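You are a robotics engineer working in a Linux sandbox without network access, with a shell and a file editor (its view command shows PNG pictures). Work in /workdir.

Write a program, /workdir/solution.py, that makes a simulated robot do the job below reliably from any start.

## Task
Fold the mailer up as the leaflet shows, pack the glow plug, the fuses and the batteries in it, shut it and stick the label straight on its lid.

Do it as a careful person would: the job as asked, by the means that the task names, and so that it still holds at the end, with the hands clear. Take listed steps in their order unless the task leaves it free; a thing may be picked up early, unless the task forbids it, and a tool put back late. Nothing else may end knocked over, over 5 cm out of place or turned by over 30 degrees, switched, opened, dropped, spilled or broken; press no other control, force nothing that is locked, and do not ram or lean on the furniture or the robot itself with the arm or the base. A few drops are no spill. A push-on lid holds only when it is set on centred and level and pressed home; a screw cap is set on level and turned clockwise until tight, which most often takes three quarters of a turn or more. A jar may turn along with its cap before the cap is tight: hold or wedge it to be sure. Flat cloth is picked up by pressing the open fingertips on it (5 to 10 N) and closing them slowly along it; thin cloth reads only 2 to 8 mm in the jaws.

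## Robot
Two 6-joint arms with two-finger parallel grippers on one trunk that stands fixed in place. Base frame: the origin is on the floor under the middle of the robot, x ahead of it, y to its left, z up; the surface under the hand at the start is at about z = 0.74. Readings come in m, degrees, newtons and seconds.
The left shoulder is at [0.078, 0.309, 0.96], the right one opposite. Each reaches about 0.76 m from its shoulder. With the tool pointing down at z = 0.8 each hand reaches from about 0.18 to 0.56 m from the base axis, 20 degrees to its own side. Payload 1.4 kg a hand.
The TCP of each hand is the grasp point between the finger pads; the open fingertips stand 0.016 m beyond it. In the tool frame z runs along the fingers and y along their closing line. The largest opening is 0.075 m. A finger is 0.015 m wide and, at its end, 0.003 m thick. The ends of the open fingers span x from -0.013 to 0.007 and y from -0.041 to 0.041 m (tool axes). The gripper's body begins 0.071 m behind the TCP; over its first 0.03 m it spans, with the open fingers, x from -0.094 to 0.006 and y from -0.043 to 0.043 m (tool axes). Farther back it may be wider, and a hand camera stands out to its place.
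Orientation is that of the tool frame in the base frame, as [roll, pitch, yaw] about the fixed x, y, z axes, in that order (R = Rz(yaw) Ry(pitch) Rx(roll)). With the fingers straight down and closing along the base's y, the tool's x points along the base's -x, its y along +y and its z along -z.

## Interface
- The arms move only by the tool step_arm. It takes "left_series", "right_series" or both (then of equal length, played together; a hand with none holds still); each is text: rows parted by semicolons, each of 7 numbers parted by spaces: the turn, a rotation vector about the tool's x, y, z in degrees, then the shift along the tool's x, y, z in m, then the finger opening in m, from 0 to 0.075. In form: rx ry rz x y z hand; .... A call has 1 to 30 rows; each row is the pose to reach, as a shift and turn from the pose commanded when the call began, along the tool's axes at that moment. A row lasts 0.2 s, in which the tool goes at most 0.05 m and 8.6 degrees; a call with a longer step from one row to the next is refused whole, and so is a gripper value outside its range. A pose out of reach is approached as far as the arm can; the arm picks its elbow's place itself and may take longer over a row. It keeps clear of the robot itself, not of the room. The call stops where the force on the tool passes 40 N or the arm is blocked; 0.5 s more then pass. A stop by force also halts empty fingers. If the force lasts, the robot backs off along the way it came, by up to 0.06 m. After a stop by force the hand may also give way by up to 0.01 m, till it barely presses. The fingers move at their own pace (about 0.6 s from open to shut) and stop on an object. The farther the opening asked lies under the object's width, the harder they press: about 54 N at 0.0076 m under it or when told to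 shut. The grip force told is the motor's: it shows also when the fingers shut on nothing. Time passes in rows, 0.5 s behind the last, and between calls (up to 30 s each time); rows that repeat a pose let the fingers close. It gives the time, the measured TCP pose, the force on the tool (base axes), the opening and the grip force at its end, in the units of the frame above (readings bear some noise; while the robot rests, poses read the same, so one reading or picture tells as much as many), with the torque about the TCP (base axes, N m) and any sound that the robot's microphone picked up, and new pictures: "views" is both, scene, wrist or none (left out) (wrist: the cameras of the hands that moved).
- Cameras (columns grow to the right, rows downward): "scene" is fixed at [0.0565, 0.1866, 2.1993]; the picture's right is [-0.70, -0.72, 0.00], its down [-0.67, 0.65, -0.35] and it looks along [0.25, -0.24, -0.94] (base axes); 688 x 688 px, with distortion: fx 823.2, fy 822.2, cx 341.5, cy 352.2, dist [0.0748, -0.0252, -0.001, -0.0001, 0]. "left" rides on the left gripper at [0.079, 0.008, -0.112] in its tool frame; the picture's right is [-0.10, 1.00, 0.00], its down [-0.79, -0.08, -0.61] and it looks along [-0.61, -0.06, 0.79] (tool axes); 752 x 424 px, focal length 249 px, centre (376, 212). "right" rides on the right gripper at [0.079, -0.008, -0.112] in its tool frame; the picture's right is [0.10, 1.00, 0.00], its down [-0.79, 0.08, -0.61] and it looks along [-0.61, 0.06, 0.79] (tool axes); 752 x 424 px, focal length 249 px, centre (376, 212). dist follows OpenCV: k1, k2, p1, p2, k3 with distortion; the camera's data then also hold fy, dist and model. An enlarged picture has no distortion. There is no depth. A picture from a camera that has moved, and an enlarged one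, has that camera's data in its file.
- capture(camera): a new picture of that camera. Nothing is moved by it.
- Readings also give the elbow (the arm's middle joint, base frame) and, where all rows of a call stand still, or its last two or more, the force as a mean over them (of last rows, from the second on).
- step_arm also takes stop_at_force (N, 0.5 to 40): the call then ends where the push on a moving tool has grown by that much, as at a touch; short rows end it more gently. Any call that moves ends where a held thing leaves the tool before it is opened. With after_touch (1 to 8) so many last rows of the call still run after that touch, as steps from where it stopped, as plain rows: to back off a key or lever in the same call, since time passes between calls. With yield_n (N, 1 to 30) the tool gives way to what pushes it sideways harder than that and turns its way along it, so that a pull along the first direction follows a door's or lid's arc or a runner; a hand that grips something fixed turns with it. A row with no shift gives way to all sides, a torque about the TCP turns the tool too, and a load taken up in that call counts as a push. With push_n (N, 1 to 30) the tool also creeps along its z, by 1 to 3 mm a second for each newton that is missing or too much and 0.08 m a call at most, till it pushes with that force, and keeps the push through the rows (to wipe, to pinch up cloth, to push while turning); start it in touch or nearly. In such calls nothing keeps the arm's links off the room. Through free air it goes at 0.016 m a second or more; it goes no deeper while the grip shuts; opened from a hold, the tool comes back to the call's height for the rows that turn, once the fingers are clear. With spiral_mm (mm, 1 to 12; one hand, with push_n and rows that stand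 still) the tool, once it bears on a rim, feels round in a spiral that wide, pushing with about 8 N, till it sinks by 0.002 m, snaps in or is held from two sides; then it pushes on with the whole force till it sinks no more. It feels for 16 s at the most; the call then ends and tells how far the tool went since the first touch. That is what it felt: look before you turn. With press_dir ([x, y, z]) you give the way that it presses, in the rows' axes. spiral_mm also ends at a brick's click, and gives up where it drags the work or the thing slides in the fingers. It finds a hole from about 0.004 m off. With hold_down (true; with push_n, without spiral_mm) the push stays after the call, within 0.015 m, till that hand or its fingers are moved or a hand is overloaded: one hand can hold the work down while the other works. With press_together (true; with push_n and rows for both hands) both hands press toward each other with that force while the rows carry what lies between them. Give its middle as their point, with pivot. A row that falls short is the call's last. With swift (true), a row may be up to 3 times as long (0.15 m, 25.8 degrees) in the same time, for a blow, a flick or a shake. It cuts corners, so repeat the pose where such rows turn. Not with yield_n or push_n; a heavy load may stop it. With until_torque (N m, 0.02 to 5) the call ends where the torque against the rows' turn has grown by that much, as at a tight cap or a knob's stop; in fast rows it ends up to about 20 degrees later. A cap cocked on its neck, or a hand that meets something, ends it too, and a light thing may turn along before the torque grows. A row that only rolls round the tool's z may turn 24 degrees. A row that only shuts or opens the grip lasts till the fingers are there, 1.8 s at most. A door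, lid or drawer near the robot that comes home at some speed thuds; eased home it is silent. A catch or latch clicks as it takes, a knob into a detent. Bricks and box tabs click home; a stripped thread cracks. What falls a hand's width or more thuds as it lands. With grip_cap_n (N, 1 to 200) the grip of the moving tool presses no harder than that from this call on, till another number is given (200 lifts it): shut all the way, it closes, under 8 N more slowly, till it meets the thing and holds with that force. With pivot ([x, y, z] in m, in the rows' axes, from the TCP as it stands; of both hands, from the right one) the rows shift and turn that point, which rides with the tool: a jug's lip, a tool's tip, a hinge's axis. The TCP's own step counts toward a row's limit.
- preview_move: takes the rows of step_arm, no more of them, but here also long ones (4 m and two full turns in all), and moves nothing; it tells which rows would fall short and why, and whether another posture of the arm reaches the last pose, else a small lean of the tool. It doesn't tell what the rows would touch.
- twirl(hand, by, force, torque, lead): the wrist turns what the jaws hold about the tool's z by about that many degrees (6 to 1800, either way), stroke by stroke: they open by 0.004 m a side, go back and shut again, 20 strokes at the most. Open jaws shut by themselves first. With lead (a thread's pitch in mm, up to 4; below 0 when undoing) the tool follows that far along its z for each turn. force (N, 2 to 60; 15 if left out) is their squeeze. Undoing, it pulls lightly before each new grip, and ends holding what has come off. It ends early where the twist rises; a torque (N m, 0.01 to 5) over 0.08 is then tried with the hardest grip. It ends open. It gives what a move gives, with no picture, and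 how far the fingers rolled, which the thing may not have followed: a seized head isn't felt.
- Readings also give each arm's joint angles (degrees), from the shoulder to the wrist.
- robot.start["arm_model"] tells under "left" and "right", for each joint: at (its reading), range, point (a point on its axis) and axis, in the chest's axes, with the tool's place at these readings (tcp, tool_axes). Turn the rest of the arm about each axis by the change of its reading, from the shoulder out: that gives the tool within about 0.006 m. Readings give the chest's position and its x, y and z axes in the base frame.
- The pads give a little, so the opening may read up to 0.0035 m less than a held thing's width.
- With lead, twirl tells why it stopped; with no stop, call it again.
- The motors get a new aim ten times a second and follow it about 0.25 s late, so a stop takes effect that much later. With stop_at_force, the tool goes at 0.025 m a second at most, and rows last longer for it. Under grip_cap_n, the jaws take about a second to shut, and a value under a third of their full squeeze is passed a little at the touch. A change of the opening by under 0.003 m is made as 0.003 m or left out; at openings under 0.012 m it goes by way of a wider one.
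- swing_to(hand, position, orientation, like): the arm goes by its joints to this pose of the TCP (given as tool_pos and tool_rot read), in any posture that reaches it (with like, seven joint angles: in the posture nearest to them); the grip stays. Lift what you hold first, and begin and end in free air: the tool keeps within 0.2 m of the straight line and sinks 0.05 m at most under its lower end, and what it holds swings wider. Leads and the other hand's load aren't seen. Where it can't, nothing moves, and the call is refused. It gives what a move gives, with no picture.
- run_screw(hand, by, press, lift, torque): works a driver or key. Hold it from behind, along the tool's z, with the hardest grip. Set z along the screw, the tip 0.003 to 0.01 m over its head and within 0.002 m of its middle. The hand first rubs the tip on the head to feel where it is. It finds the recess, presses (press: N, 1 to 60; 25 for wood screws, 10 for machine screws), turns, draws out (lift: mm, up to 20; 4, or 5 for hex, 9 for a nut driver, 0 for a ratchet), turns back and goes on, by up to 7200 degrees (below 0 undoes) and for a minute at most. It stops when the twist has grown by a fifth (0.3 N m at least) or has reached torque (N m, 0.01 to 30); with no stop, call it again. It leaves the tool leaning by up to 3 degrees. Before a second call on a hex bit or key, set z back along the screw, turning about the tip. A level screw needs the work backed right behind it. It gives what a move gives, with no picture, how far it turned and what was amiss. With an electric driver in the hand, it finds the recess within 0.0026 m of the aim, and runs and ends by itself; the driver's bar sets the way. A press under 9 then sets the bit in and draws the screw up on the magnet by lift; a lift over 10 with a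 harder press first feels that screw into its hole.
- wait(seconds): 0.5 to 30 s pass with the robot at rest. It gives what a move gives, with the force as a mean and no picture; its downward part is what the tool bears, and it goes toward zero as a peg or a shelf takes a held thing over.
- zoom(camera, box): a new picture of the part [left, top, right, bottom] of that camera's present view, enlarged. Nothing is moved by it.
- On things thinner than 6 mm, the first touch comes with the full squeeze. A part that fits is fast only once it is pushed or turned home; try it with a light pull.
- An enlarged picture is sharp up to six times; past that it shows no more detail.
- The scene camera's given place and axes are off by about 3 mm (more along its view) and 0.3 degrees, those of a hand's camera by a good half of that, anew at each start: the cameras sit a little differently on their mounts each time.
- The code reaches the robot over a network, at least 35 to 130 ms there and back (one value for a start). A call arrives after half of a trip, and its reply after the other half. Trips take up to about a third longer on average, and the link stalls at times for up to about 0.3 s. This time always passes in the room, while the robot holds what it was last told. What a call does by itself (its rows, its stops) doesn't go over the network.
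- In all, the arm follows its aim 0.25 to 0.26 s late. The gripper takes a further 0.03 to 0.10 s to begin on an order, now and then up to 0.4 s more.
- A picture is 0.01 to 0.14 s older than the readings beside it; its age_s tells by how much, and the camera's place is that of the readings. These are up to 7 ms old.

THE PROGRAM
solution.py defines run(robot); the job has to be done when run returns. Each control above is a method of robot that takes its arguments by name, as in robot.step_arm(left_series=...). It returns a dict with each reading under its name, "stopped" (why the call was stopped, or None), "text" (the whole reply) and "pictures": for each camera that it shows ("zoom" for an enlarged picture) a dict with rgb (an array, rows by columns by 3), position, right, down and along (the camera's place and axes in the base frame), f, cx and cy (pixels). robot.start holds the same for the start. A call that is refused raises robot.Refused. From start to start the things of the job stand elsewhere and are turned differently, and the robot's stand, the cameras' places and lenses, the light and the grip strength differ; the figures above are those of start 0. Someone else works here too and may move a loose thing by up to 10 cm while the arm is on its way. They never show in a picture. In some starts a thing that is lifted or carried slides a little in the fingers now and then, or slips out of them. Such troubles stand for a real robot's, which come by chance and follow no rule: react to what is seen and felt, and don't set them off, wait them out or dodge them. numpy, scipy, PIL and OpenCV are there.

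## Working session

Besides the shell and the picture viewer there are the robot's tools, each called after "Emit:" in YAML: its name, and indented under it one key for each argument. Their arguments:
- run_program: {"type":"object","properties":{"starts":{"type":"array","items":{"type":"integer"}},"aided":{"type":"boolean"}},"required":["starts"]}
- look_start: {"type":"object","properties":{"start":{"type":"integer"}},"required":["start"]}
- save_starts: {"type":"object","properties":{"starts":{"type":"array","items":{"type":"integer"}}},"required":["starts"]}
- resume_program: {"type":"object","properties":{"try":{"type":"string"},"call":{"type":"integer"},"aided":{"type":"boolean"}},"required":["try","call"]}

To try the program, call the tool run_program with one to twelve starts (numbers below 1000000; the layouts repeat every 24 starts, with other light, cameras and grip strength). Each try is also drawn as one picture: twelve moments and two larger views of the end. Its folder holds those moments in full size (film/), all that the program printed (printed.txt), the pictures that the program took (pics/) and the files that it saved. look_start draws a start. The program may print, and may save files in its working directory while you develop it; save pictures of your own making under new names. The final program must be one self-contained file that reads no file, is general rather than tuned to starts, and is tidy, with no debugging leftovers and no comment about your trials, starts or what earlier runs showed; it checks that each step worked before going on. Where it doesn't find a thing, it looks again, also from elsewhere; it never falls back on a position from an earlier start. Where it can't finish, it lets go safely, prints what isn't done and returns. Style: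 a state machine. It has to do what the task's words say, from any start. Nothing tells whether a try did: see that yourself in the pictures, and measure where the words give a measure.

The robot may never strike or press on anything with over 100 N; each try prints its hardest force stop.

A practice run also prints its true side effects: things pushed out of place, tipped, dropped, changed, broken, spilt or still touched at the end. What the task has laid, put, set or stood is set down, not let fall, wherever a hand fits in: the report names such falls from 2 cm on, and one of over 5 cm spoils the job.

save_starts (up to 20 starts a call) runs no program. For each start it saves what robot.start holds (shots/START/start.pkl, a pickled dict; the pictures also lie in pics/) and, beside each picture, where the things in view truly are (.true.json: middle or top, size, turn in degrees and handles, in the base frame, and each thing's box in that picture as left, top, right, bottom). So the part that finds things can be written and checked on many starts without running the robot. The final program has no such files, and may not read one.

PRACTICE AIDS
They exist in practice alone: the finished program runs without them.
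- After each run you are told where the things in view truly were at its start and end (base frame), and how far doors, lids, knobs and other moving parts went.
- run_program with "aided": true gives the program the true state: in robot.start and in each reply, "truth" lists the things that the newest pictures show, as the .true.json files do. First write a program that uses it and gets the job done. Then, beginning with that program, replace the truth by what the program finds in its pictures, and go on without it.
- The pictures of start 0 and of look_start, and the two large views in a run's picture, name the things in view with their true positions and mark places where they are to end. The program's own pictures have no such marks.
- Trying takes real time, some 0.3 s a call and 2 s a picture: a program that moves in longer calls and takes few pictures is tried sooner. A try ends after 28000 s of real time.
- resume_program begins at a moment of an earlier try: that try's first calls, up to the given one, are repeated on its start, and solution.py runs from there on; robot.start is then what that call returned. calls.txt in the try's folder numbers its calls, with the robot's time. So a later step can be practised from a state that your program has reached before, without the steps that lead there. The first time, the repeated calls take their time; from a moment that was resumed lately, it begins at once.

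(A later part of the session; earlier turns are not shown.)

```bash
cd /workdir; cat src/40_skills.py
```

```text
# ---------------------------------------------------------------- where fingers meet the card

CARD = 2 * HALF
WALL = 61       # the height of a double wall
ELASTIC = 16    # a crease bent by less than this springs back all the way
WALLS = ('front', 'back')
SIDES = {1: 'right', -1: 'left'}
KEPT = 0.55     # the share of a deep bend that stays


def on_edge(panel, angles, x, R, overlap):
    """Shut fingers that bear on a panel's free edge from outside and reach past it by the overlap."""
    F, away = panel_frames(angles)[panel], AWAY[panel]
    edge = away * (OUTLINE[panel] @ away[:2]).max() + abs(np.cross(away, UP)) * x
    along, normal = F[:3, :3] @ away, F[:3, 2]
    inward = -R[:, 1] * np.sign(R[:, 1] @ away)
    face = unit(np.cross(np.cross(away, UP), inward))
    face = unit(face * -np.sign(face @ R[:, 2]) + 0.17 * inward)
    tip = apply(F, edge - UP * HALF) - overlap * (face if face @ normal > 0 else along)
    return pose(tip - 3 * inward, R)


def on_face(panel, angles, spot, R):
    """Shut fingers that bear on a panel's outer face, with their tips behind a spot on it."""
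    F = panel_frames(angles)[panel]
    points = SHUT_FINGERS @ R.T @ F[:3, :3] + [*spot, 0]
    depth = points[outside(OUTLINE[panel], points) < 0, 2].max() + HALF
    return pose(apply(F, [*spot, -depth]), R)


class Bend:
    """The way of a hand that bends a crease.

    place(angles) gives the hand's pose. panel is the one that it pushes: across, and inward to its crease.
    give tells how far other creases yield meanwhile.
    """

    def __init__(self, angles, crease, panel, place, push, inward=0.0, give=None):
        self.rest, self.crease, self.panel, self.place = dict(angles), crease, panel, place
        self.push, self.inward, self.give = push, inward, give or {}
        self.start = angles[crease]
        self.shift, self.outward, self.easing = np.zeros(3), 0.0, (45, 75)

    def load(self, angle):
        return np.clip((angle - self.start) / ELASTIC, 0, 1)

    def angles(self, angle):
        given = {name: self.rest[name] + give * self.load(angle) for name, give in self.give.items()}
        return {**self.rest, **given, self.crease: angle}

    def pose(self, angle):
        return shifted(self.place(self.angles(angle)), self.shift)

    def opening(self, angle):
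        return 0

    def directions(self, angle):
        """Along the pushed panel, away from its crease, and across it."""
        F = panel_frames(self.angles(angle))[self.panel]
        return F[:3, :3] @ AWAY[self.panel], F[:3, 2]

    def aside(self, angle):
        """The level direction in which the fingers come off the card."""
        along, across = self.directions(angle)
        upright_crease = self.panel.endswith(('ear', 'wing'))
        return unit(-across * [1, 1, 0]) if upright_crease else AWAY[self.panel]

    def force(self, angle):
        along, across = self.directions(angle)
        return across * self.push * self.load(angle) + along * (self.outward - np.interp(angle, self.easing, [self.inward, 0]))

    def left_at(self, angle):
        """The angle that the crease keeps after it was bent to this one."""
        return max(self.start, KEPT * angle - np.interp(angle, [20, 130], [8, 0]))


def room_under(panel, angles, R):
    """How far fingers can reach past a panel's edge before they meet the table."""
    return max(0, on_edge(panel, angles, 0, R, 0)[2, 3] - standing(R, 0, 0)[2, 3])


def edge_bend(angles, crease, panel, x, R, overlap, push, inward, give=None):
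    """A bend by a free edge, with as much of the overlap as there is room for."""
    overlap = min(overlap, room_under(panel, angles, R) / -R[2, 2])
    return Bend(angles, crease, panel, lambda bent: on_edge(panel, bent, x, R, overlap), push, inward, give)


def leaning(forward, outward, sign):
    """With the lid away from the robot: a hand that leans back from the lid, and out to the side of that sign."""
    return attitude(-90, (-90, forward), (90 - 90 * sign, outward))


def ear_bend(angles, ear):
    sign = AWAY[ear][0]

    def place(bent):
        angle = bent[ear]
        if 'front' in ear:
            R = leaning(np.interp(angle, [0, 150], [5, 25]), np.interp(angle, [0, 150], [20, 10]), sign)
            return on_face(ear, bent, (sign * 128, -84), R)
        R = leaning(np.interp(angle, [15, 85, 150], [0, 38, 45]), np.interp(angle, [70, 150], [45, 12]), sign)
        return on_face(ear, bent, (sign * 125, 80), R)

    return Bend(angles, ear, ear, place, 1.8)


def wing_bend(angles, wing):
    sign = AWAY[wing][0]

    def place(bent):
        angle = bent[wing]
        bent['lid'] += 9 * cos(angle) * min(1, (angle - angles[wing]) / ELASTIC)
        return on_face(wing, bent, (sign * 118, 170), leaning(np.interp(angle, [15, 85, 155], [0, 35, 48]), 50, sign))

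    return Bend(angles, wing, wing, place, 2.5)


def on_wall(sign):
    return standing(leaning(28, 28, sign), sign * 87.3, -12, WALL)


def on_corner(angles, sign, lean, gape):
    """Fingers astride the flap's crease: the front one on the flap and, unless they gape, the other on the lid."""
    frames = panel_frames(angles)
    front, back = (apply(frames[name], (sign * 20, 224.3 + d, -HALF)) for name, d in (('flap', 30), ('lid', -30)))
    R = attitude(90 - 90 * sign, (90 - 90 * sign, 15), (-90, lean))
    opening = np.linalg.norm(back - front) + gape
    return pose(front + R[:, 1] * np.sign(R[1, 1]) * opening / 2 - R[:, 2] * 1.5, R), opening


def on_ears(angles, sign, reach=35):
    """Open fingers whose slanting edges lie across the ears at one side, this far out: their pose and opening."""
    frames, side = panel_frames(angles), SIDES[sign]
    x, y = sign * (90 + reach), np.interp(reach, [28, 52.5], [111, 97])
    front, back = apply(frames[side + ' front ear'], (x, -y, 0)), apply(frames[side + ' back ear'], (x, y, 0))
    R = attitude(90 + 90 * sign, (90 - 90 * sign, 50))
    return pose((front + back) / 2 + R @ [14, 0, 8], R), back[1] - front[1] - 9


class Roll(Bend):
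    """Raises a side wall and rolls its inner wall down: first with shut fingers, then between the two.

    Its angle is the outer wall's up to 90, and goes on with the turn of the inner wall.
    """

    def __init__(self, angles, side):
        super().__init__(angles, side + ' outer', side + ' inner', None, 1.7, 1.0)
        self.top, self.sign = side + ' top', AWAY[self.panel][0]
        self.creases = self.crease, self.top, self.panel
        self.room = min(17, (room_under(self.panel, angles, leaning(28, 37, self.sign)) - 4) / cos(40))

    def angles(self, angle):
        turned = max(self.rest[self.top] + self.rest[self.panel] + 15 * self.load(angle), angle - 90)
        top = min(turned * 0.65, 90)
        return {**self.rest, self.crease: min(angle, 90), self.top: top, self.panel: turned - top}

    def grasp(self, angle):
        """The hand's pose and opening."""
        lean = np.interp(angle, [90, 180, 235], [30, 15, 0])
        R = leaning(31, lean, self.sign)
        outward = R[:, 1] * np.sign(R[0, 1]) * self.sign
        upper = on_edge(self.panel, self.angles(angle), 0, R, np.interp(angle, [45, 90], [self.room, 17]))
        upper = shifted(upper, -outward * np.interp(angle, [150, 225], [0, 3]))
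        wall = 93.2 + HALF + np.interp(angle, [135, 190, 240], [30, 16, 0])
        opening = 72 if angle < 135 else np.clip((wall - self.sign * upper[0, 3]) / cos(lean), 14, 72)
        return shifted(upper, outward * opening / 2), opening

    def pose(self, angle):
        return self.grasp(angle)[0]

    def opening(self, angle):
        return self.grasp(angle)[1]

    def force(self, angle):
        wall = -AWAY[self.panel] * np.interp(angle, [200, 270], [0, 2])
        return super().force(angle) * np.interp(angle, [120, 160, 225, 260], [1, 2, 2, 0]) + wall


# ---------------------------------------------------------------- skills

HOLD = 24       # the force with which a hand holds the mailer down


class Worker:
    """The movements that the job is made of. Poses are given in the mailer's frame."""

    def __init__(self, robot):
        self.rig = Rig(robot)
        self.left, self.right = self.rig.arms['left'], self.rig.arms['right']
        self.mailer = Tracker(self.rig)
        self.angles = self.mailer.angles

    def at(self, T):
        return self.mailer.M @ T

    def way(self, v):
        return self.mailer.M[:3, :3] @ v

    def where(self, arm):
        return inv(self.mailer.M) @ arm.true_pose()

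    @staticmethod
    def up(arm, height):
        """The path on which a hand eases off and rises to a height."""
        path = Path(arm).by(NO_FORCE, rows=1 + int(np.linalg.norm(arm.force) > 8))
        rise = height - path.pose[2, 3]
        return path.by(UP * rise) if rise > 3 else path

    def clearance(self, poses):
        """How near a hand in these poses comes to the mailer or to the robot's own shelf."""
        X = np.vstack([apply(T, HAND_POINTS) for T in poses])
        shelf = np.maximum(X[:, 0] - 150, X[:, 2] - 170).min()
        return min(shelf, card_distance(self.angles, apply(inv(self.mailer.M), X)))

    def route(self, arm, T, height=80):
        """A path that rises to a height and goes on to a pose of the base frame, by a detour where it must."""
        start = self.up(arm, height).pose
        enough = min(22, self.clearance([start, T]) - 3)
        detours = [np.zeros(3), UP * 70, self.way([0, -110, 0]), np.array([-70, 0, 30]), np.array([-110, 0, 90])]
        ways = [(shifted(start, a), shifted(T, b)) for a in detours for b in detours]
        paths = []
        for A, B in sorted(ways, key=lambda w: gap(start, w[0])[0] + gap(*w)[0] + gap(w[1], T)[0]):
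            path = self.up(arm, height).grip(0)
            first = len(path.rows) - 1
            if arm.posture(A) is not None and arm.posture(B) is not None:
                for step in (A, B, T):
                    if max(gap(path.pose, step)) > 1:
                        path.swing(step)
                paths.append((self.clearance([arm.forward(row[0]) for row in path.rows[first:]]), path))
                if paths[-1][0] >= enough:
                    break
        if not paths:
            raise Trouble('the %s hand cannot reach its place' % arm.name)
        return max(paths, key=lambda entry: entry[0])[1]

    def park(self, arm):
        """The path to a place at the hand's own side, from which its camera overlooks the table."""
        return self.route(arm, pose([290, 290 * arm.side, 190], attitude(130 * arm.side, (150 * arm.side, 12))))

    def look(self):
        """Checks the mailer's place and creases with the hands' cameras, and seeks it if it is elsewhere."""
        pictures = [self.rig.picture(name) for name in HANDS]
        if self.mailer.observe(*pictures):
            return
        known = self.mailer.x[Tracker.PLACE].copy()
        for picture in pictures + [self.rig.picture('scene')]:
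            self.mailer.place(*self.mailer.search(picture, known, 120, 60), 8, 3)
            if self.mailer.observe(*pictures):
                return
        self.mailer.place(*known)
        raise Trouble('the mailer is not to be seen')

    def approach(self, height, *goals):
        """Takes hands to this height above their places and looks; again if the mailer has been moved."""
        for _ in range(3):
            before = self.mailer.M
            self.rig.play(*[self.route(arm, self.at(shifted(T, UP * max(0, height - T[2, 3])))) for arm, T in goals])
            self.look()
            if max(gap(before, self.mailer.M)) < 15:
                return
        raise Trouble('the mailer does not lie still')

    def hold(self, arm, T, force, against=NO_FORCE):
        """A hand comes down on the card and presses."""
        T = self.at(T)
        self.rig.play(Path(arm).grip(0).to(shifted(T, UP * 10), rows=3).to(T, -UP * 3).to(T, self.way(against) - UP * force, rows=2))
        REP('hold', arm)

    def clamp(self, arm, sign):
        """Draws the ears at one side together, which stands the front and the back wall upright."""
        bias = 0
        for _ in range(5):
            walls = np.array([self.angles[name] for name in WALLS])
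            reach = next((r for r in range(35, 45) if on_ears(self.angles, sign, r)[1] < 75), 45)
            path = Path(arm)
            for t in np.r_[0, 0, np.linspace(0, 1, 9)]:
                T, opening = on_ears({**self.angles, **dict(zip(WALLS, walls + t * (94 - walls)))}, sign, reach)
                above = not path.rows
                path.grip(min(opening, 75)).to(self.at(shifted(T, [0, bias, 10 * above])), -UP * min(14, 1.5 * len(path.rows)), rows=1 + 2 * above)
            self.rig.play(path.dwell())
            REP('clamped', arm)
            self.mailer.expect({name: 88 for name in WALLS}, UNSURE)
            self.look()
            front, back = (self.angles[name] for name in WALLS)
            if min(front, back) > 85:
                return
            bias += np.clip(0.25 * (front - back), -2.5, 2.5)
            self.rig.play(self.up(arm, 80))
            self.mailer.expect({name: min(self.angles[name], 76) for name in WALLS}, 6)
            self.look()
        raise Trouble('the front and the back wall do not come upright')

    def withdraw(self, height, *arms):
        self.rig.play(*[self.up(arm, height) for arm in arms])
        self.look()

    def touch(self, arm, bend, holder, held):
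        """One hand holds the mailer down, and the other comes against the card where the bend begins."""
        touch, aside = bend.pose(bend.start), bend.aside(bend.start)
        beside = shifted(touch, aside * 12)
        above = shifted(beside, -touch[:3, 2] * 55)
        if held is None:
            self.approach(90, (holder, on_ears(self.angles, -bend.sign)[0]), (arm, above))
            self.clamp(holder, -bend.sign)
        else:
            self.approach(80, (holder, held), (arm, above))
            self.hold(holder, held, min(HOLD, 8 * bend.push + bend.inward), aside * min(6, bend.inward))
        raised = touch[2, 3] - standing(touch[:3, :3], 0, 0)[2, 3]
        down = -UP * np.interp(raised, [0, 3], [3.5 if bend.inward > 3 else 1, 0])
        path = Path(arm).grip(bend.opening(bend.start)).to(self.at(above)).to(self.at(blend(above, beside, 0.75))).to(self.at(beside), down, rows=2)
        self.rig.play(path.to(self.at(touch), down - self.way(aside) * bend.inward, rows=3).dwell())
        error = self.where(arm)[:3, 3] - touch[:3, 3]
        LOG('touch', bend.crease, error, 'F', self.mailer.M[:3, :3].T @ arm.felt)
        if bend.inward > 3:
            bend.shift = np.clip(error, -6, 6)

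    def follow(self, arm, bend, start, goal):
        path = Path(arm)
        for angle in np.linspace(start, goal, int((goal - start) / 11) + 2)[1:]:
            path.grip(bend.opening(angle)).to(self.at(bend.pose(angle)), self.way(bend.force(angle)), 10 if bend.inward > 3 else 30)
        return path

    def stroke(self, arm, bend, goal):
        """Bends a crease towards the goal, harder while the fingers lag behind, and tells the angle reached."""
        angles = np.arange(bend.start, goal + 30)
        places = np.array([bend.pose(angle)[:3, 3] for angle in angles])
        marks = [bend.start] + [mark for mark in (60, 100, 125) if bend.start + 20 < mark < goal - 12] + [goal] * 4
        for start, mark in zip(marks, marks[1:]):
            self.rig.play(self.follow(arm, bend, start, mark))
            here = self.where(arm)[:3, 3]
            misses = np.linalg.norm(places - here, axis=1)
            reached = angles[misses.argmin()]
            REP('   stroke %.0f/%.0f off %.0f push %.1f out %.1f' % (reached, mark, misses.min(), bend.push, bend.outward), arm)
            if misses.min() > 20 or reached > goal - 2 - bend.inward / 2:
                break
            along, across = bend.directions(reached)
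            bend.push += np.clip(0.2 * (bend.pose(mark)[:3, 3] - here) @ across, -1, 2)
            if reached > 50:
                bend.outward += np.clip(0.2 * (places[misses.argmin()] - here) @ along, -1, 1.5)
        return reached

    def release(self, arm, bend, angle):
        """The fingers go back with the card until it stays, and get clear of it."""
        path, rest = Path(arm), bend.left_at(angle)
        for step in np.linspace(angle, rest, int((angle - rest) / 15) + 2)[1:]:
            path.to(self.at(shifted(bend.pose(step), bend.aside(step) * 12 * (bend.inward > 3))))
        self.mailer.expect({bend.crease: rest}, UNSURE)
        self.mailer.expect({name: self.angles[name] + max(0, give - ELASTIC) for name, give in bend.give.items()}, 6)
        self.rig.play(path.by(self.way(bend.aside(rest)) * 12).by(-path.pose[:3, 2] * 55))

    def fold(self, arm, bend, goal, holder, held):
        """Bends a crease past the angle at which it is to stay, lets it set, and looks at it."""
        self.touch(arm, bend, holder, held)
        reached = self.stroke(arm, bend, goal)
        if goal > 60:
            self.rig.wait(3)
            REP('   dwell', arm)
        self.release(arm, bend, reached)
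        self.withdraw(90, arm, holder)

    def roll(self, arm, roll, holder, held):
        """Raises a side, rolls it in and squeezes the double wall until its tabs are over their slots."""
        self.touch(arm, roll, holder, held)
        self.rig.play(self.follow(arm, roll, roll.start, 265))
        REP('rolled', arm)
        self.rig.play(Path(arm).grip(0).dwell(4), grip_cap_n=25)
        REP('squeezed', arm)
        shut = arm.width < 13
        self.rig.play(Path(arm).grip(arm.width + 22).dwell(2), grip_cap_n=200)
        self.rig.play(self.up(arm, 80 if shut else 110))
        REP('up', arm)
        self.mailer.expect(dict(zip(roll.creases, (90, 80, 100) if shut else (50, 35, 55))), 4 if shut else UNSURE)
        self.withdraw(80, holder)

    def seat(self, arm, sign, y):
        """Presses a double wall down by its top, which drives its tabs home."""
        T = standing(leaning(28, 0, sign), sign * 88.5, y, WALL + 1)
        self.hold(arm, T, 18)
        self.rig.play(Path(arm).dwell(3))
        self.withdraw(85, arm)

    def crease_flap(self, arm, sign):
        """Takes the flap between the fingers and turns it over towards the robot."""
        def grasp(lid, flap):
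            F = panel_frames({**self.angles, 'lid': lid, 'flap': flap})['flap']
            R = attitude(90 - 90 * sign, (90 - 90 * sign, 20), (-90, self.angles['back'] + lid + flap - 90))
            return pose(apply(F, (sign * 25, 233, 0)), R)

        lid, flap = self.angles['lid'], self.angles['flap']
        T = grasp(lid, flap)
        above = shifted(T, -T[:3, 2] * 60)
        self.approach(0, (arm, above))
        T = grasp(self.angles['lid'], self.angles['flap'])
        self.rig.play(Path(arm).grip(35).to(self.at(shifted(T, -T[:3, 2] * 55)), rows=2).to(self.at(T), step=15))
        self.rig.settle(arm, self.at(T), 2.5)
        self.rig.play(Path(arm).grip(0).dwell(3))
        REP('gripped', arm)
        path = Path(arm)
        for t in np.linspace(0, 1, 11)[1:]:
            path.to(self.at(grasp(lid - 14 * t, flap + (100 - flap) * t)), -UP * 4)
        self.rig.play(path.dwell(2))
        REP('turned', arm)
        self.rig.wait(2)
        REP('dwelt', arm)
        path = Path(arm)
        for t in np.linspace(1, 0, 5)[1:]:
            path.to(self.at(grasp(lid - 14 * t, 57 + 43 * t)))
        path.grip(35).dwell(3)
        self.rig.play(path.by(-path.pose[:3, 2] * 60))
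        self.mailer.expect({'flap': 57, 'lid': lid}, UNSURE)
        self.look()

    def tuck(self, arm, sign):
        """Brings the lid down by its front corner, so that the flap goes in behind the front wall."""
        lid, flap = self.angles['lid'], self.angles['flap']
        stages = [(lid, flap, 15, 0), (22, flap + 12, 15, 0), (35, max(90, flap + 12), 15, 0), (48, 108, 15, 0), (60, 113, 26, 0), (70, 112, 36, 0)]
        T, opening = on_corner(self.angles, sign, 15, 0)
        self.approach(0, (arm, shifted(T, UP * 45)))
        path = Path(arm).grip(opening).to(self.at(shifted(T, UP * 12)), rows=2).to(self.at(T))
        for a, b in zip(stages, stages[1:]):
            for t in (0.33, 0.67, 1):
                lid, flap, lean, gape = np.array(a) + t * (np.array(b) - a)
                T, opening = on_corner({**self.angles, 'lid': lid, 'flap': flap}, sign, lean, gape)
                path.grip(opening).to(self.at(T), -UP * np.interp(lid, [0, 25, 45, 70], [1, 5, 4, 2]))
        DEV.trace = (3, 2)
        self.rig.play(path.dwell())
        self.mailer.expect({'lid': lid, 'flap': flap}, 8)
        self.look()

    def carry_plan(self, goal):
        """The hand, and its grip on the front wall, that can take the mailer farthest towards the goal."""
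        plans = []
        for arm in self.rig.arms.values():
            for camera in (0, 180):
                R = attitude(camera, (camera, 15), (-90, 90 - min(self.angles['front'], 90)))
                T = pose(apply(panel_frames(self.angles)['front'], [18 * cos(camera), -85, 0]), R)
                reached = [arm.posture(blend(self.mailer.M, goal, t) @ shifted(T, UP * z)) is not None
                           for t, z in [(0, 60)] + [(t, 0) for t in np.linspace(0, 1, 10)]]
                share = ((reached + [False]).index(False) - 2) / 9
                plans.append((share - 1e-4 * np.linalg.norm(self.at(T)[:3, 3] - arm.points[0]), share, arm, T))
        return max(plans, key=lambda plan: plan[0])[1:]

    def carry(self, goal):
        """Pinches the front wall and slides the mailer towards a goal."""
        share, arm, T = self.carry_plan(goal)
        if share <= 0:
            raise Trouble('the front wall is out of reach')
        other = self.left if arm is self.right else self.right
        self.rig.play(self.park(other))
        self.approach(90, (arm, T))
        self.rig.play(Path(arm).grip(30).to(self.at(shifted(T, -T[:3, 2] * 45)), rows=2).to(self.at(T), step=15))
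        self.rig.settle(arm, self.at(T), 2.5)
        self.rig.play(Path(arm).grip(0).dwell(3), grip_cap_n=20)
        REP('pinched', arm)
        if arm.width < 1:
            raise Trouble('the front wall was missed')
        T, start, path = self.where(arm), self.mailer.M, Path(arm)
        for t in np.linspace(0, share, 12)[1:]:
            path.to(blend(start, goal, t) @ T)
        self.rig.play(path.dwell())
        M = arm.true_pose() @ inv(T)
        self.mailer.place(*M[:2, 3], bearing(M[:3, 0]))
        REP('carried', arm)
        path = Path(arm).grip(30).dwell(3)
        self.rig.play(path.by(-path.pose[:3, 2] * 70), grip_cap_n=200)
        self.mailer.expect({'front': self.angles['front']}, 4)
        self.look()
```

```bash
cd /workdir; cat src/60_job.py; cat dev/x4.py; cat dev/x3.py; cat dev/over.py; cat dev/mk.py
```

```text
# ---------------------------------------------------------------- the job

LIFTED = 6      # from this angle on, fingers get under a panel's edge
UPRIGHT = 66    # a wall or an ear that stays at this angle is folded


class Job(Worker):
    """The state machine. Each state does one thing, looks at the result and names the next state."""

    def survey(self):
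        pictures = {name: Picture(data, name) for name, data in self.rig.robot.start['pictures'].items()}
        self.mailer.place(450, 0, 0)
        self.mailer.place(*self.mailer.search(pictures['scene'], (450, 0, 0), 200, 180), 6, 3)
        self.mailer.observe(pictures['scene'])
        self.mailer.observe(pictures['left'], pictures['right'])
        for arm in self.rig.arms.values():
            self.rig.swing_to(arm, pose([330, 250 * arm.side, 170], attitude(150 * arm.side)))
        return 'loosen_ends'

    def sideways(self):
        """With the lid to one side: the hand at the front wall, the one at the lid, their place and their camera."""
        if self.mailer.M[0, 0] < 0:
            return self.left, self.right, 35, 0
        return self.right, self.left, -35, 180

    def loosen_ends(self):
        """Bends the flap and the front wall a little, so that fingers get under them."""
        at_front, at_lid, x, camera = self.sideways()
        if self.angles['flap'] < LIFTED:
            bend = edge_bend(self.angles, 'flap', 'flap', x, attitude(camera, (90, 1)), 0, 6, 14)
            self.fold(at_lid, bend, 42, at_front, standing(attitude(camera, (-90, 28)), x, 165, CARD))
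        elif self.angles['front'] < LIFTED:
            bend = edge_bend(self.angles, 'front', 'front', x, attitude(camera, (-90, 1)), 0, 6.5, 14)
            self.fold(at_front, bend, 40, at_lid, standing(attitude(camera, (90, 35)), x, 35, CARD))
        else:
            return 'raise_walls'
        return 'loosen_ends'

    def raise_walls(self):
        at_front, at_lid, x, camera = self.sideways()
        if self.angles['back'] < 60:
            bend = edge_bend(self.angles, 'back', 'flap', 1.5 * x, attitude(camera, (90, 35)), 22, 1.3, 0.7, {'lid': 12, 'flap': 4})
            self.fold(at_lid, bend, 131, at_front, standing(attitude(camera, (-90, 50)), 0, -46, CARD))
        elif self.angles['front'] < UPRIGHT:
            bend = edge_bend(self.angles, 'front', 'front', x, attitude(camera, (-90, 45)), 16, 5, 2)
            self.fold(at_front, bend, 142, at_lid, standing(attitude(camera, (90, 10)), x, 13, CARD))
        else:
            return 'turn_round'
        return 'raise_walls'

    def turn_round(self):
        """Turns the lid away from the robot."""
        goal = flat_pose(400, 0, -90)
        distance, angle = gap(self.mailer.M, goal)
        if distance < 25 and angle < 8:
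            return 'fold_ears'
        self.carry(goal)
        return 'turn_round'

    def hands(self, sign):
        """With the lid away from the robot: the hand on the side of this sign, and the other one."""
        return (self.right, self.left) if sign > 0 else (self.left, self.right)

    def set_back(self):
        """Bends the back wall on until it stays upright."""
        if self.angles['back'] > UPRIGHT:
            return 'fold_ears'
        sign = 1 if self.mailer.M[1, 3] < 30 else -1
        arm, holder = self.hands(sign)
        self.fold(arm, hook_bend(self.angles, sign), 141, holder, standing(leaning(10, 25, -sign), -sign * 172, 0, CARD))
        return 'set_back'

    @staticmethod
    def on_base(sign):
        return standing(leaning(32, 12, sign), sign * 35, -2, CARD)

    def fold_ears(self):
        for ear in ('right back ear', 'right front ear', 'left back ear', 'left front ear'):
            if self.angles[ear] < UPRIGHT:
                sign = AWAY[ear][0]
                arm, holder = self.hands(sign)
                self.fold(arm, ear_bend(self.angles, ear), 150, holder, self.on_base(-sign))
                return 'fold_ears'
        return 'roll_sides'

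    def roll_sides(self):
        for side, sign in (('right', 1), ('left', -1)):
            outer, top, inner = (side + part for part in (' outer', ' top', ' inner'))
            if self.angles[outer] + self.angles[top] + self.angles[inner] > 255:
                continue
            arm, holder = self.hands(sign)
            if room_under(inner, self.angles, leaning(0, 0, sign)) < 9:
                bend = edge_bend(self.angles, outer, inner, 0, leaning(0, 1, sign), 0, 2.5, 13, {top: 36, inner: 16})
                bend.easing = (2, 30)
                self.fold(arm, bend, 17, holder, self.on_base(-sign))
            else:
                self.roll(arm, Roll(self.angles, side), holder, self.on_base(-sign))
            return 'roll_sides'
        return 'done'
DEV.same=3
def lift(w,sign):
    arm,holder=w.hands(sign);outer,top,inner=(SIDES[sign]+p for p in (' outer',' top',' inner'))
    for i in range(4):
        room=room_under(inner,w.angles,leaning(0,0,sign));LOG('room',room)
        if room>55: break
        if room<4:
            bend=edge_bend(w.angles,outer,inner,0,leaning(0,1,sign),0,2.5,13,{top:30,inner:16});bend.easing=(2,25);goal=17
        else:
            bend=edge_bend(w.angles,outer,inner,0,leaning(0,25,sign),min(room-2,14),1.7,2,{top:12,inner:16});goal=70
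        w.fold(arm,bend,goal,holder,w.on_base(-sign));w.angles.update(true_angles())
def experiment(robot):
    w,name=begin(robot,Job);DEV.more=0
    arm,holder=w.hands(1)
    if name=='lifted':
        w.roll(arm,Roll(w.angles,'right'),holder,None);SAVE('rolledR')
    if name in('lifted','rolledR'):
        w.seat(arm,1);SNAP(120);SAVE('seatedR')
    arm,holder=w.hands(-1)
    lift(w,-1);SAVE('liftedL')
    w.roll(arm,Roll(w.angles,'left'),holder,w.on_base(1));SAVE('rolledL')
    w.seat(arm,-1);SNAP(120);SAVE('seatedL')
def drive(w,state,stop=(),limit=40,cheat=False):
    n=0;last=None;same=0
    while state not in stop and n<limit:
        t=DEV.n;new=getattr(w,state)()
        if DEV.n>t:
            n+=1;same=same+1 if state==last else 0;last=state
            if cheat and not getattr(DEV,'dry',0): w.angles.update(true_angles())
            LOG('--',state,'|',fmt(w.angles));SNAP();SAVE('%s%d'%(new,same))
            if same>DEV.same: break
        state=new
DEV.same=3
def experiment(robot):
    w,name=begin(robot,Job);DEV.more=0
    drive(w,name.rstrip('0123456789') if name else 'survey',('done',),cheat=True)


# ======== DEV OVERLAY
import os, io, time, pickle, base64, zlib, traceback
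np.set_printoptions(precision=1, suppress=True, linewidth=200)
DEV = type('D', (), {})()
DEV.log = None; DEV.n = 0; DEV.t = 0; DEV.truth = {}; DEV.live = {}; DEV.k = 0; DEV.worker = None; DEV.trace = 0; DEV.pics = True; DEV.more = 0; DEV.keys = set(); DEV.keyed = 0
def LOG(*a):
    if DEV.log is None: DEV.log = open('log.txt', 'w')
    print('%5.1f' % DEV.t, *[('%.1f' % x if isinstance(x, (float, np.floating)) else x) for x in a], file=DEV.log, flush=True)
def start_number():
    import re
    return int(re.findall(r'start(\d+)', os.getcwd())[-1])
def variant(): return start_number() // 24
def short(n): return ''.join(w[0].upper() if w in ('left', 'right') else w[:2] for w in n.split()).replace('frea', 'F').replace('baea', 'B')
TN = {'front': 'front wall', 'back': 'back wall', 'lid': 'lid', 'flap': 'tuck flap'}
for _s in ('left ', 'right '):
    TN.update({_s + 'front ear': _s + 'front ear', _s + 'back ear': _s + 'back ear', _s + 'outer': _s + 'outer wall', _s + 'top': _s + 'wall top', _s + 'inner': _s + 'inner wall', _s + 'wing': _s + 'lid wing'})
def true_angles(): return {n: DEV.live['mailer ' + TN[n]]['now'] for n in PANELS[1:] if 'mailer ' + TN[n] in DEV.live}
def fmt(a, lim=1.9): return ' '.join('%s=%.0f' % (short(n), v) for n, v in a.items() if abs(v) > lim)
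def true_place():
    m = DEV.live.get('mailer')
    return '' if m is None else '@%.0f,%.0f,%.0f t%.0f' % (m['centre'][0] * 1000, m['centre'][1] * 1000, m['yaw'], m['tilt'])
class Proxy:
    def __init__(s, r): s.r = r; s.start = r.start; s.note(r.start)
    def note(s, x):
        DEV.t = x.get('t', DEV.t)
        if x.get('truth') is not None:
            DEV.live = {t['name']: t for t in x['truth']}; DEV.truth.update(DEV.live)
    def __getattr__(s, n):
        def f(**k):
            x = getattr(s.r, n)(**k); DEV.n += 1; s.note(x)
            if x.get('stopped'): LOG('STOPPED', x['stopped'])
            new = set(x) - DEV.keys; DEV.keys |= new
            DEV.keyed = 1
            for line in x.get('text', '').split('\n'):
                if any(w in line.lower() for w in ('sound', 'heard', 'click', 'thud', 'microph')): LOG('TEXT', line[:200])
            return x
        return f
def hull(opening):
    P = [finger_points(opening)[::7]]; w = 46 + opening * .32
    P.append([(x, y, z) for x in np.linspace(-95, 5, 9) for y in np.linspace(-w, w, 8) for z in (-87, -106)])
    P.append([(-45 + 30 * cos(a), 30 * sin(a), z) for a in range(0, 360, 30) for z in range(-110, -240, -15)])
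    P.append([(x, y, z) for x in range(0, 101, 14) for y in (-22, 0, 22) for z in (-124, -150)])
    return np.vstack(P)
def card_gap(X, angles):
    best = (999, '')
    for n, F in panel_frames(angles).items():
        Y = apply(inv(F), X); d = np.hypot(np.maximum(outside(OUTLINE[n], Y), 0), Y[:, 2]).min() - HALF
        best = min(best, (d, n))
    return best
def REP(tag, *arms):
    w = DEV.worker; o = []
    for a in arms:
        o += [a.name[0], w.where(a)[:3, 3], 'aim', (inv(w.mailer.M) @ a.forward(a.aim))[:3, 3], 'F', w.mailer.M[:3, :3].T @ a.felt] + (['w', a.width] if a.width > 1 else [])
    LOG(tag, *o, '|', fmt(true_angles()), true_place())
def SNAP(r=170, p=None):
    w = DEV.worker
    if not DEV.pics: return
    pic = DEV.scene; p = w.mailer.M[:3, 3] + UP * 40 if p is None else p
    u = pic.pixels(p, pic.pose); r = r * pic.focal[0] / np.linalg.norm(p - pic.pose[:3, 3])
    w.rig.robot.zoom(camera='scene', box=[int(max(0, u[0] - r)), int(max(0, u[1] - r)), int(min(688, u[0] + r)), int(min(688, u[1] + r))])
_observe = Tracker.observe
def observe(self, *pictures):
    if not getattr(DEV, 'dry', 0):
        os.makedirs('obs', exist_ok=True); b = io.BytesIO()
        Pk(b).dump((self, [({k: getattr(p, k) for k in ('camera', 'focal', 'centre', 'distortion', 'pose')}, cv2.imencode('.png', p.rgb)[1]) for p in pictures], DEV.live))
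        open('obs/%03d.pkl' % (DEV.k + 1), 'wb').write(b.getvalue())
    before = self.x[24:].copy(); A = dict(self.angles); t0 = time.time(); ok = _observe(self, *pictures); f = self.last_fit; DEV.k += 1
    for p in pictures:
        if p.camera == 'scene': DEV.scene = Picture.__new__(Picture); DEV.scene.__dict__ = {k: getattr(p, k) for k in ('pose', 'focal', 'centre', 'distortion')}
    T = true_angles(); d = self.x[24:] - before
    LOG('  see%d' % DEV.k, ''.join(p.camera[0] for p in pictures), 'ok' if ok else 'FAIL', '%d/%d' % (f.matched, f.missed), 'd%.0f,%.0f,%.0f' % tuple(d), *([f.x[:f.n], time.time() - t0] if DEV.more else []),
        *['%s=%.0f(%s)' % (short(n), f.angles[n], '%.0f' % T[n] if n in T else '') for n in A if abs(f.angles[n] - A[n]) > 2 or abs(f.angles[n] - T.get(n, f.angles[n])) > 3])
    os.makedirs('fit', exist_ok=True); cv2.imwrite('fit/%03d.jpg' % DEV.k, drawfit(pictures, f))
    return ok
def drawfit(pictures, f):
    I = [p.rgb[..., ::-1].copy() for p in pictures]
    for u, g, s, h, n in zip(*f.marks): cv2.circle(I[n], tuple(np.round(u).astype(int).tolist()), 1, ((0, 255, 0) if s else (255, 200, 0)) if g else ((128, 128, 128) if h else (0, 0, 255) if s else (255, 0, 255)), -1)
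    return np.hstack([cv2.resize(i, (i.shape[1] * I[0].shape[0] // i.shape[0], I[0].shape[0])) for i in I])
Tracker.observe = observe
_play = Rig.play
def play(self, *paths, **options):
    from scipy.spatial import cKDTree
    w = DEV.worker; n = max(len(p.rows) for p in paths); worst = [(999, 0), (999, 0, ''), (999, 0)]
    for p in paths: p.dwell(n - len(p.rows))
    for i in range(n):
        H = {a.name: apply(a.forward(a.aim), hull(a.opening)) for a in self.arms.values()}
        for p in paths:
            H[p.arm.name] = X = apply(p.arm.forward(p.rows[i][0]), hull(p.rows[i][2]))
            body = X[hull(p.rows[i][2])[:, 2] < -45]; d, name = card_gap(apply(inv(w.mailer.M), body), w.mailer.angles)
            worst[1] = min(worst[1], (d, i, p.arm.name[0] + ':' + name), (body[:, 2].min(), i, 'table'))
            low = X[X[:, 2] < 190]
            if len(low): worst[2] = min(worst[2], (low[:, 0].min(), i))
        H = {a.name: apply(a.command, hull(a.opening)) for a in self.arms.values()}
        for p in paths:
            q, f = p.rows[i][:2]; H[p.arm.name] = apply(p.arm.forward(q - p.arm.offset + (SERVO_GIVE + GEAR_GIVE) * p.arm.torques(q, f)), hull(p.rows[i][2]))
        worst[0] = min(worst[0], (cKDTree(H['left']).query(H['right'])[0].min(), i))
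    if worst[0][0] < 30: LOG('   !hands %.0f row %d/%d' % (*worst[0], n))
    if worst[1][0] < 4: LOG('   !card %.0f row %d %s' % worst[1], n)
    if worst[2][0] < 175: LOG('   !shelf %.0f row %d' % worst[2])
    if not DEV.trace: return _play(self, *paths, **options)
    first, step = DEV.trace; DEV.trace = 0; first = first % n
    cuts = sorted({0, n, *range(first, n, step)})
    for a, b in zip(cuts, cuts[1:]):
        part = []
        for p in paths:
            q = Path(p.arm); q.rows = p.rows[a:b]; part.append(q)
        _play(self, *part, **options); REP('    r%d' % b, *[p.arm for p in paths])
Rig.play = play
class Pk(pickle.Pickler):
    def persistent_id(s, o):
        if isinstance(o, type) and globals().get(o.__name__) is o and o.__name__ != 'Rotation': return ('c', o.__name__)
        if isinstance(o, Proxy): return ('robot',)
        if type(o).__name__ == 'EdgeFit': return ('none',)
class Un(pickle.Unpickler):
    def persistent_load(s, p): return globals()[p[1]] if p[0] == 'c' else DEV.robot if p[0] == 'robot' else None
def SAVE(name):
    b = io.BytesIO(); Pk(b).dump((name, DEV.worker, DEV.n, DEV.k, DEV.scene.__dict__, DEV.truth))
    open('state_%d_%d_%s.pkl' % (start_number(), round(DEV.t * 10), name), 'wb').write(b.getvalue()); LOG('== SAVED', name, 'call', DEV.n)
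STATES = {}
def begin(robot, make):
    """returns (worker, name of the saved state or None)"""
    DEV.robot = Proxy(robot)
    if DEV.t > 0.5:
        key = min((k for k in STATES if k[0] == start_number()), key=lambda k: abs(k[1] - DEV.t * 10))
        name, DEV.worker, DEV.n, DEV.k, sc, tr = Un(io.BytesIO(zlib.decompress(base64.b64decode(STATES[key])))).load()
        DEV.scene = Picture.__new__(Picture); DEV.scene.__dict__ = sc; DEV.truth = {**tr, **DEV.truth}; LOG('resumed', key, name)
        for k, v in make(DEV.robot).__dict__.items() if 'arm_model' in robot.start else (): DEV.worker.__dict__.setdefault(k, v)
        DEV.worker.rig.__dict__.setdefault('clicks', 0)
        return DEV.worker, name
    DEV.worker = make(DEV.robot)
    return DEV.worker, None
def run(robot):
    try: experiment(robot)
    except Exception: LOG('TRACE', [(f.name, f.lineno) for f in traceback.extract_tb(__import__('sys').exc_info()[2])], traceback.format_exc().strip().split('\n')[-1]); print(traceback.format_exc()[-120:])
# usage: mk.py exp.py [run:statename ...]   builds solution.py from src + overlay + exp, embedding saved states
import sys,glob,zlib,base64,os
s=''.join(open(f).read() for f in sorted(glob.glob('/workdir/src/*.py')))
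if len(sys.argv)>1:
    s+=open('/workdir/dev/over.py').read()+open('/workdir/dev/'+sys.argv[1]).read()
    for a in sys.argv[2:]:
        r,n=a.split(':')
        for f in sorted(glob.glob('/workdir/runs/%s_*/state_*_%s.pkl'%(r.zfill(3),n))):
            _,st,t,_=os.path.basename(f).split('_',3);d=os.path.dirname(f)
            s+='STATES[(%s,%s)]=%r\n'%(st,t,base64.b64encode(zlib.compress(open(f,'rb').read())))
            print(os.path.basename(d),os.path.basename(f),[l.strip() for l in open(d+'/log.txt') if 'SAVED '+n+' ' in l and abs(float(l.split()[0])*10-int(t))<1])
open('/workdir/solution.py','w').write(s);compile(s,'solution.py','exec')
```

```bash
cd /workdir; ls runs | tail -5; cat runs/033*/log.txt | tail -40 | cut -c1-220; cat dev/lga.sh dev/lg.sh dev/sheet.py dev/dry.py dev/off.py dev/chk.py; ls runs/033*
```

```text
029_start44
030_start44
031_start44
032_start44
033_start44
289.3   see32 lr ok 464/112 d0,-0,-0
294.6 touch right outer [-3.6 -3.9 -0.9] F [2.3 0.6 2.1]
294.6    !card 2 row 19 r:right front ear 21
299.7 rolled r [90.9 -0.4 28.3] aim [88.5  0.  20. ] F [ 1.1 -1.1  5.7] w 15.6 | fr=89 RF=90 RB=90 Rou=90 Rto=72 Rin=99 LF=96 LB=88 @419,-4,-91 t0
299.7    !card 2 row 0 r:right front ear 4
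301.1 KEYS {'right_mean force': '[-0.06, -1.43, 4.03]', 'left_mean force': '[0.17, 1.18, 15.03]'}
301.1 squeezed r [93.4 -0.4 28.3] aim [88.5  0.  20. ] F [1.1 0.9 4.3] w 8.6 | fr=89 RF=90 RB=90 Rou=90 Rto=75 Rin=105 LF=97 LB=88 @419,-4,-91 t0
303.8 up r [86.   5.9 82.7] aim [88.5 -0.  80. ] F [ 0.6  0.2 -2. ] w 30.8 | RF=90 RB=90 Rou=90 Rto=76 Rin=103 LF=98 LB=90 @419,-4,-91 t0
305.1   see33 lr ok 432/72 d1,1,0 RB=86(90)
305.1 == SAVED rolledR call 199
309.0 KEYS {'heard': 'click, click'}
309.0 TEXT heard: click, click
309.0 seat 3 r [92.1  0.8 66.5] aim [89.   5.  63.8] F [-0.6 -0.5 11.8] | RF=89 RB=90 Rou=90 Rto=80 Rin=99 LF=90 LB=82 @419,-4,-91 t0
310.2 seat 8 r [90.7  1.2 66.6] aim [89.   5.  63.8] F [-0.8 -2.2 15.7] | RF=90 RB=90 Rou=90 Rto=89 Rin=91 LF=90 LB=82 @419,-4,-91 t0
311.5 seat 14 r [90.   1.8 66.8] aim [89.   5.  63.8] F [ 0.2 -2.7 21.2] | RF=90 RB=90 Rou=90 Rto=94 Rin=86 LF=90 LB=82 @419,-4,-91 t0
312.7 seat 20 r [92.  -1.2 63.2] aim [89.   5.  63.8] F [ 0.7 -2.8 24.6] | RF=90 RB=90 Rou=90 Rto=94 Rin=86 LF=90 LB=82 @419,-4,-91 t0
314.0 seat 26 r [92.4 -1.8 62.8] aim [89.   5.  63.8] F [-0.4 -3.6 31.1] | RF=90 RB=90 Rou=90 Rto=94 Rin=86 LF=90 LB=82 @419,-4,-91 t0
315.8   see34 lr ok 392/78 d0,0,0 RB=86(90) Rto=77(93) Rin=99(86)
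315.8 KEYS {'6.20 times; it has an f, cx and cy of its own': ''}
315.8 == SAVED seatedR call 210
315.8 room 0.6
320.6   see35 lr ok 550/101 d0,0,0 Rto=79(93) Rin=101(86)
323.4 hold r [ 40.7 -13.5   6.7] aim [35.  -2.   6.5] F [ 7.4 -4.7 35.5] | fr=87 ba=88 RF=90 RB=90 Rou=90 Rto=93 Rin=86 LF=90 @422,-3,-90 t0
326.1 touch left outer [ 2.5 -5.7 -0.2] F [-11.9  -4.1   2.5]
328.7    stroke 16/17 off 7 push 2.5 out 0.0 l [-176.3   -4.4   66.9] aim [-180.8   -5.8   72.9] F [-2.6  0.6 -1.1] | fr=87 ba=88 RF=90 RB=90 Rou=90 Rto=93 Rin=86 Lou=8 Lto=37 Lin=26 @422,-3,-90 t0
333.3   see36 lr ok 545/102 d0,0,0 Rto=79(93) Rin=102(86) Lin=2(8)
333.3 room 28.6
336.8   see37 lr ok 710/75 d0,0,-0 Rin=89(86) Lou=-1()
339.3 hold r [40.8 -9.4 11.5] aim [35.  -2.   6.5] F [ 4.4 -5.4 29. ] | fr=87 ba=88 li=2 RF=90 RB=90 Rou=90 Rto=93 Rin=86 Lto=14 Lin=8 @425,-1,-90 t0
341.8 touch left outer [-1.7 -1.9  2.6] F [-5.   2.6  1.5]
341.8    !card -1 row 7 l:left wing 8
344.2    stroke 69/70 off 3 push 1.7 out 0.0 l [-95.    0.4  96.2] aim [-93.9  -0.   98.6] F [-2.4 -3.7  0.9] | fr=87 RF=90 RB=90 Rou=90 Rto=93 Rin=86 Lou=62 Lto=44 Lin=20 @425,-1,-90 t0
347.8    dwell l [-94.5   0.6  96.3] aim [-93.9  -0.   98.6] F [-3.5 -5.4  1.6] | fr=87 RF=90 RB=90 Rou=90 Rto=93 Rin=86 Lou=62 Lto=43 Lin=20 @425,-1,-91 t0
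352.0   see38 lr ok 647/89 d0,-1,-0 fl=17()
352.0 room 87.2
352.0 == SAVED liftedL call 231
356.4   see39 lr ok 634/143 d0,0,-0 Lou=31() Lto=20() Lin=13(10)
358.7 STOPPED stopped in row 6 (right hand): the force on the tool passed its limit at 40 N (the readings are from after the stop); the commanded pose is now the measured one
358.7 KEYS {'stopped in row 6 (right hand)': 'the force on the tool passed its limit at 40 N (the readings are from after the ', 'stops so far': '1, the hardest at 40 N'}
358.7 TRACE [('run', 1378), ('experiment', 1400), ('roll', 1083), ('touch', 1027), ('hold', 986), ('play', 1346), ('play', 325)] <run_path>.Trouble: stopped in row 6 (right hand): the force on the tool passed its limit a
#!/bin/bash
grep -v -e SAVED -e ' hold ' /workdir/runs/$1/log.txt | awk -v t=${2:-0} '($1+0>=t)||($1!~/^[0-9]/)' | sed -e 's/  */ /g' -e 's/\[ /[/g' -e 's/\.[0-9]*\([] ]\)/\1/g' | cut -c1-${3:-200}
#!/bin/bash
# lg.sh RUNDIRGLOB [from time] : compact log
grep -v -e SAVED -e ' hold ' /workdir/runs/$1/log.txt | awk -v t=${2:-0} '($1+0>=t)||($1!~/^[0-9]/)' | sed -e 's/ aim \[[^]]*\]//g' -e 's/  */ /g' -e 's/\[ /[/g' | cut -c1-${3:-200}
import sys,glob,os
from PIL import Image,ImageDraw
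# usage: sheet.py run pattern cols width [indices...]
run=sys.argv[1]
if run=='last': run=sorted(glob.glob('/workdir/runs/*'),key=lambda p:int(os.path.basename(p).split('_')[0]))[-1]
else: run=glob.glob('/workdir/runs/%s_*'%run.zfill(3))[0]
f=sorted(glob.glob(run+'/'+sys.argv[2]));f=[x for x in f if x.endswith(('png','jpg')) and not os.path.basename(x).startswith('000')]
if len(sys.argv)>5: f=eval('f[%s]'%sys.argv[5]) if ':' in sys.argv[5] else [f[int(i)] for i in sys.argv[5:]]
cols=int(sys.argv[3]);w=int(sys.argv[4]);ims=[Image.open(x).convert('RGB') for x in f]
ims=[i.resize((w,int(i.size[1]*w/i.size[0])),Image.LANCZOS) for i in ims]
rows=[ims[i:i+cols] for i in range(0,len(ims),cols)];H=[max(i.size[1] for i in r) for r in rows]
o=Image.new('RGB',(cols*w,sum(H)));k=0
for j,r in enumerate(rows):
    for i,im in enumerate(r):
        ImageDraw.Draw(im).text((3,3),os.path.basename(f[k])[:-4],fill='yellow');k+=1;o.paste(im,(i*w,sum(H[:j])))
o.save('/workdir/dev/a.png');print(run,len(f))
# runs solution.py against a kinematic stand-in (no physics; looks are skipped)
import sys,os,pickle,glob,json,numpy as np
from scipy.spatial.transform import Rotation
for n in map(int,sys.argv[1:]):
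    d='/tmp/dry/start%d'%n;os.makedirs(d,exist_ok=True);os.chdir(d)
    G={};exec(compile(open('/workdir/solution.py').read(),'solution.py','exec'),G)
    class Robot:
        def __init__(s):
            s.start=pickle.load(open('/workdir/shots/%d/start.pkl'%(n%24),'rb'));s.now={k:v for k,v in s.start.items() if k.startswith(('left_','right_','t'))and k!='text'};s.now['stopped']=None
        def step_arm(s,**k):
            for h in('left','right'):
                if h+'_series' in k: rows=len(k[h+'_series'].split(';'))
            s.now['t']+=.2*rows+.6;return dict(s.now)
        def capture(s,camera): return dict(s.now,pictures=s.start['pictures'])
        def swing_to(s,**k): s.now['t']+=2;return dict(s.now)
        def zoom(s,**k): return dict(s.now)
        def wait(s,**k): return dict(s.now)
    G['DEV'].pics=False;G['DEV'].log=sys.stdout;G['DEV'].dry=True
    take=G['Rig'].take
    def take2(self,r):
        for a in self.arms.values(): a.angles=a.aim-a.offset+G['GEAR_GIVE']*a.torques(a.aim,a.force);a.reading=a.forward(a.angles);a.width=max(a.opening,0)
        return r
    def sw(self,a,T): a.aim=a.posture(T)+a.offset;a.command=T;take2(self,None)
    G['Rig'].swing_to=sw;G['Rig'].take=take2;G['Worker'].look=lambda *a,**k:None;G['REP']=lambda *a:G['LOG'](a[0])
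    G['Arm'].width=3;t2=take2
    def take3(self,r):
        t2(self,r)
        for a in self.arms.values(): a.width=max(a.width,3)
        return r
    G['Rig'].take=take3;G['SAVE']=lambda n:None;G['run'](Robot())
import glob,json,pickle,time,sys
for f in sorted(glob.glob('/workdir/src/*.py')): exec(compile(open(f).read(),f,'exec'))
np.set_printoptions(precision=1,suppress=True,linewidth=200)
class Fake:
    def __init__(s,n): s.start=pickle.load(open('/workdir/shots/%d/start.pkl'%n,'rb'))
def truth(n):
    d={}
    for f in glob.glob('/workdir/shots/%d/pics/*.true.json'%n):
        for t in json.load(open(f))['things']: d[t['name']]=t
    return d
import io
class Un(pickle.Unpickler):
    def persistent_load(s,p): return globals().get(p[1],Worker) if p[0]=='c' else None
def obs(f):
    k,L,live=Un(open(f,'rb')).load();P=[]
    for d,png in L:
        C=d['pose'];P.append(Picture(dict(rgb=cv2.imdecode(png,1),f=d['focal'][0],fy=d['focal'][1],cx=d['centre'][0]+.5,cy=d['centre'][1]+.5,dist=d['distortion'],position=(C[:3,3]+UP*TABLE_Z)/1000,right=C[:3,0],down=C[:3,1],along=C[:3,2]),d['camera']))
    return k,P,live
_o=open('/workdir/dev/over.py').read()
for _a,_b in (('def drawfit','Tracker.observe = observe'),('def hull','def REP'),('def short','def true_angles')): exec(_o[_o.index(_a):_o.index(_b)])
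def tile(ims,cols,w,name='/workdir/dev/a.png'):
    ims=[cv2.resize(i,(w,int(w*ims[0].shape[0]/ims[0].shape[1])),interpolation=cv2.INTER_AREA) for i in ims];ims+=[ims[0]*0]*(-len(ims)%cols)
    cv2.imwrite(name,np.vstack([np.hstack(ims[i:i+cols]) for i in range(0,len(ims),cols)]))
exec(open('/workdir/dev/off.py').read())
W=Worker(Fake(5))
def gaps(X,angles):
    o={}
    for n,F in panel_frames(angles).items():
        Y=apply(inv(F),X);o[n]=np.hypot(np.maximum(outside(OUTLINE[n],Y),0),Y[:,2]).min()-HALF
    return o
def dense(op):
    w=46+op*.32
    P=[finger_points(op),hull(op),[(x,y,z) for x in np.linspace(-95,5,21) for y in np.linspace(-w,w,15) for z in (-87,-97,-106)]]
    return np.vstack(P)
def check(arm,T,angles,skip=(),op=0,M=flat_pose(390,0,-90),other=None,tag=''):
    X=apply(T,dense(op));g=gaps(X,angles);g=sorted((round(v),short(n)) for n,v in g.items() if n not in skip)[:3]
    body=gaps(X[dense(op)[:,2]<-60],angles);b=min((round(v),short(n)) for n,v in body.items())
    ok=''.join('.x'[arm.posture(pose(d)@M@T) is None] for d in [(0,0,0),(50,0,0),(-30,0,0),(0,70,0),(0,-70,0)])
    Xw=apply(M,X);low=Xw[Xw[:,2]<190];h=''
    if other is not None:
        from scipy.spatial import cKDTree
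        h='hands %.0f'%cKDTree(X).query(apply(other,hull(0)))[0].min()
    print(tag,T[:3,3].round(),g,'body',b,ok,'z%.0f x%.0f'%(X[:,2].min(),low[:,0].min() if len(low) else 999),h)
A0={n:0. for n in PANELS[1:]}
calls.txt
film
film.png
fit
log.txt
obs
pics
printed.txt
solution.py
state_44_3051_rolledR.pkl
state_44_3158_seatedR.pkl
state_44_3520_liftedL.pkl
```

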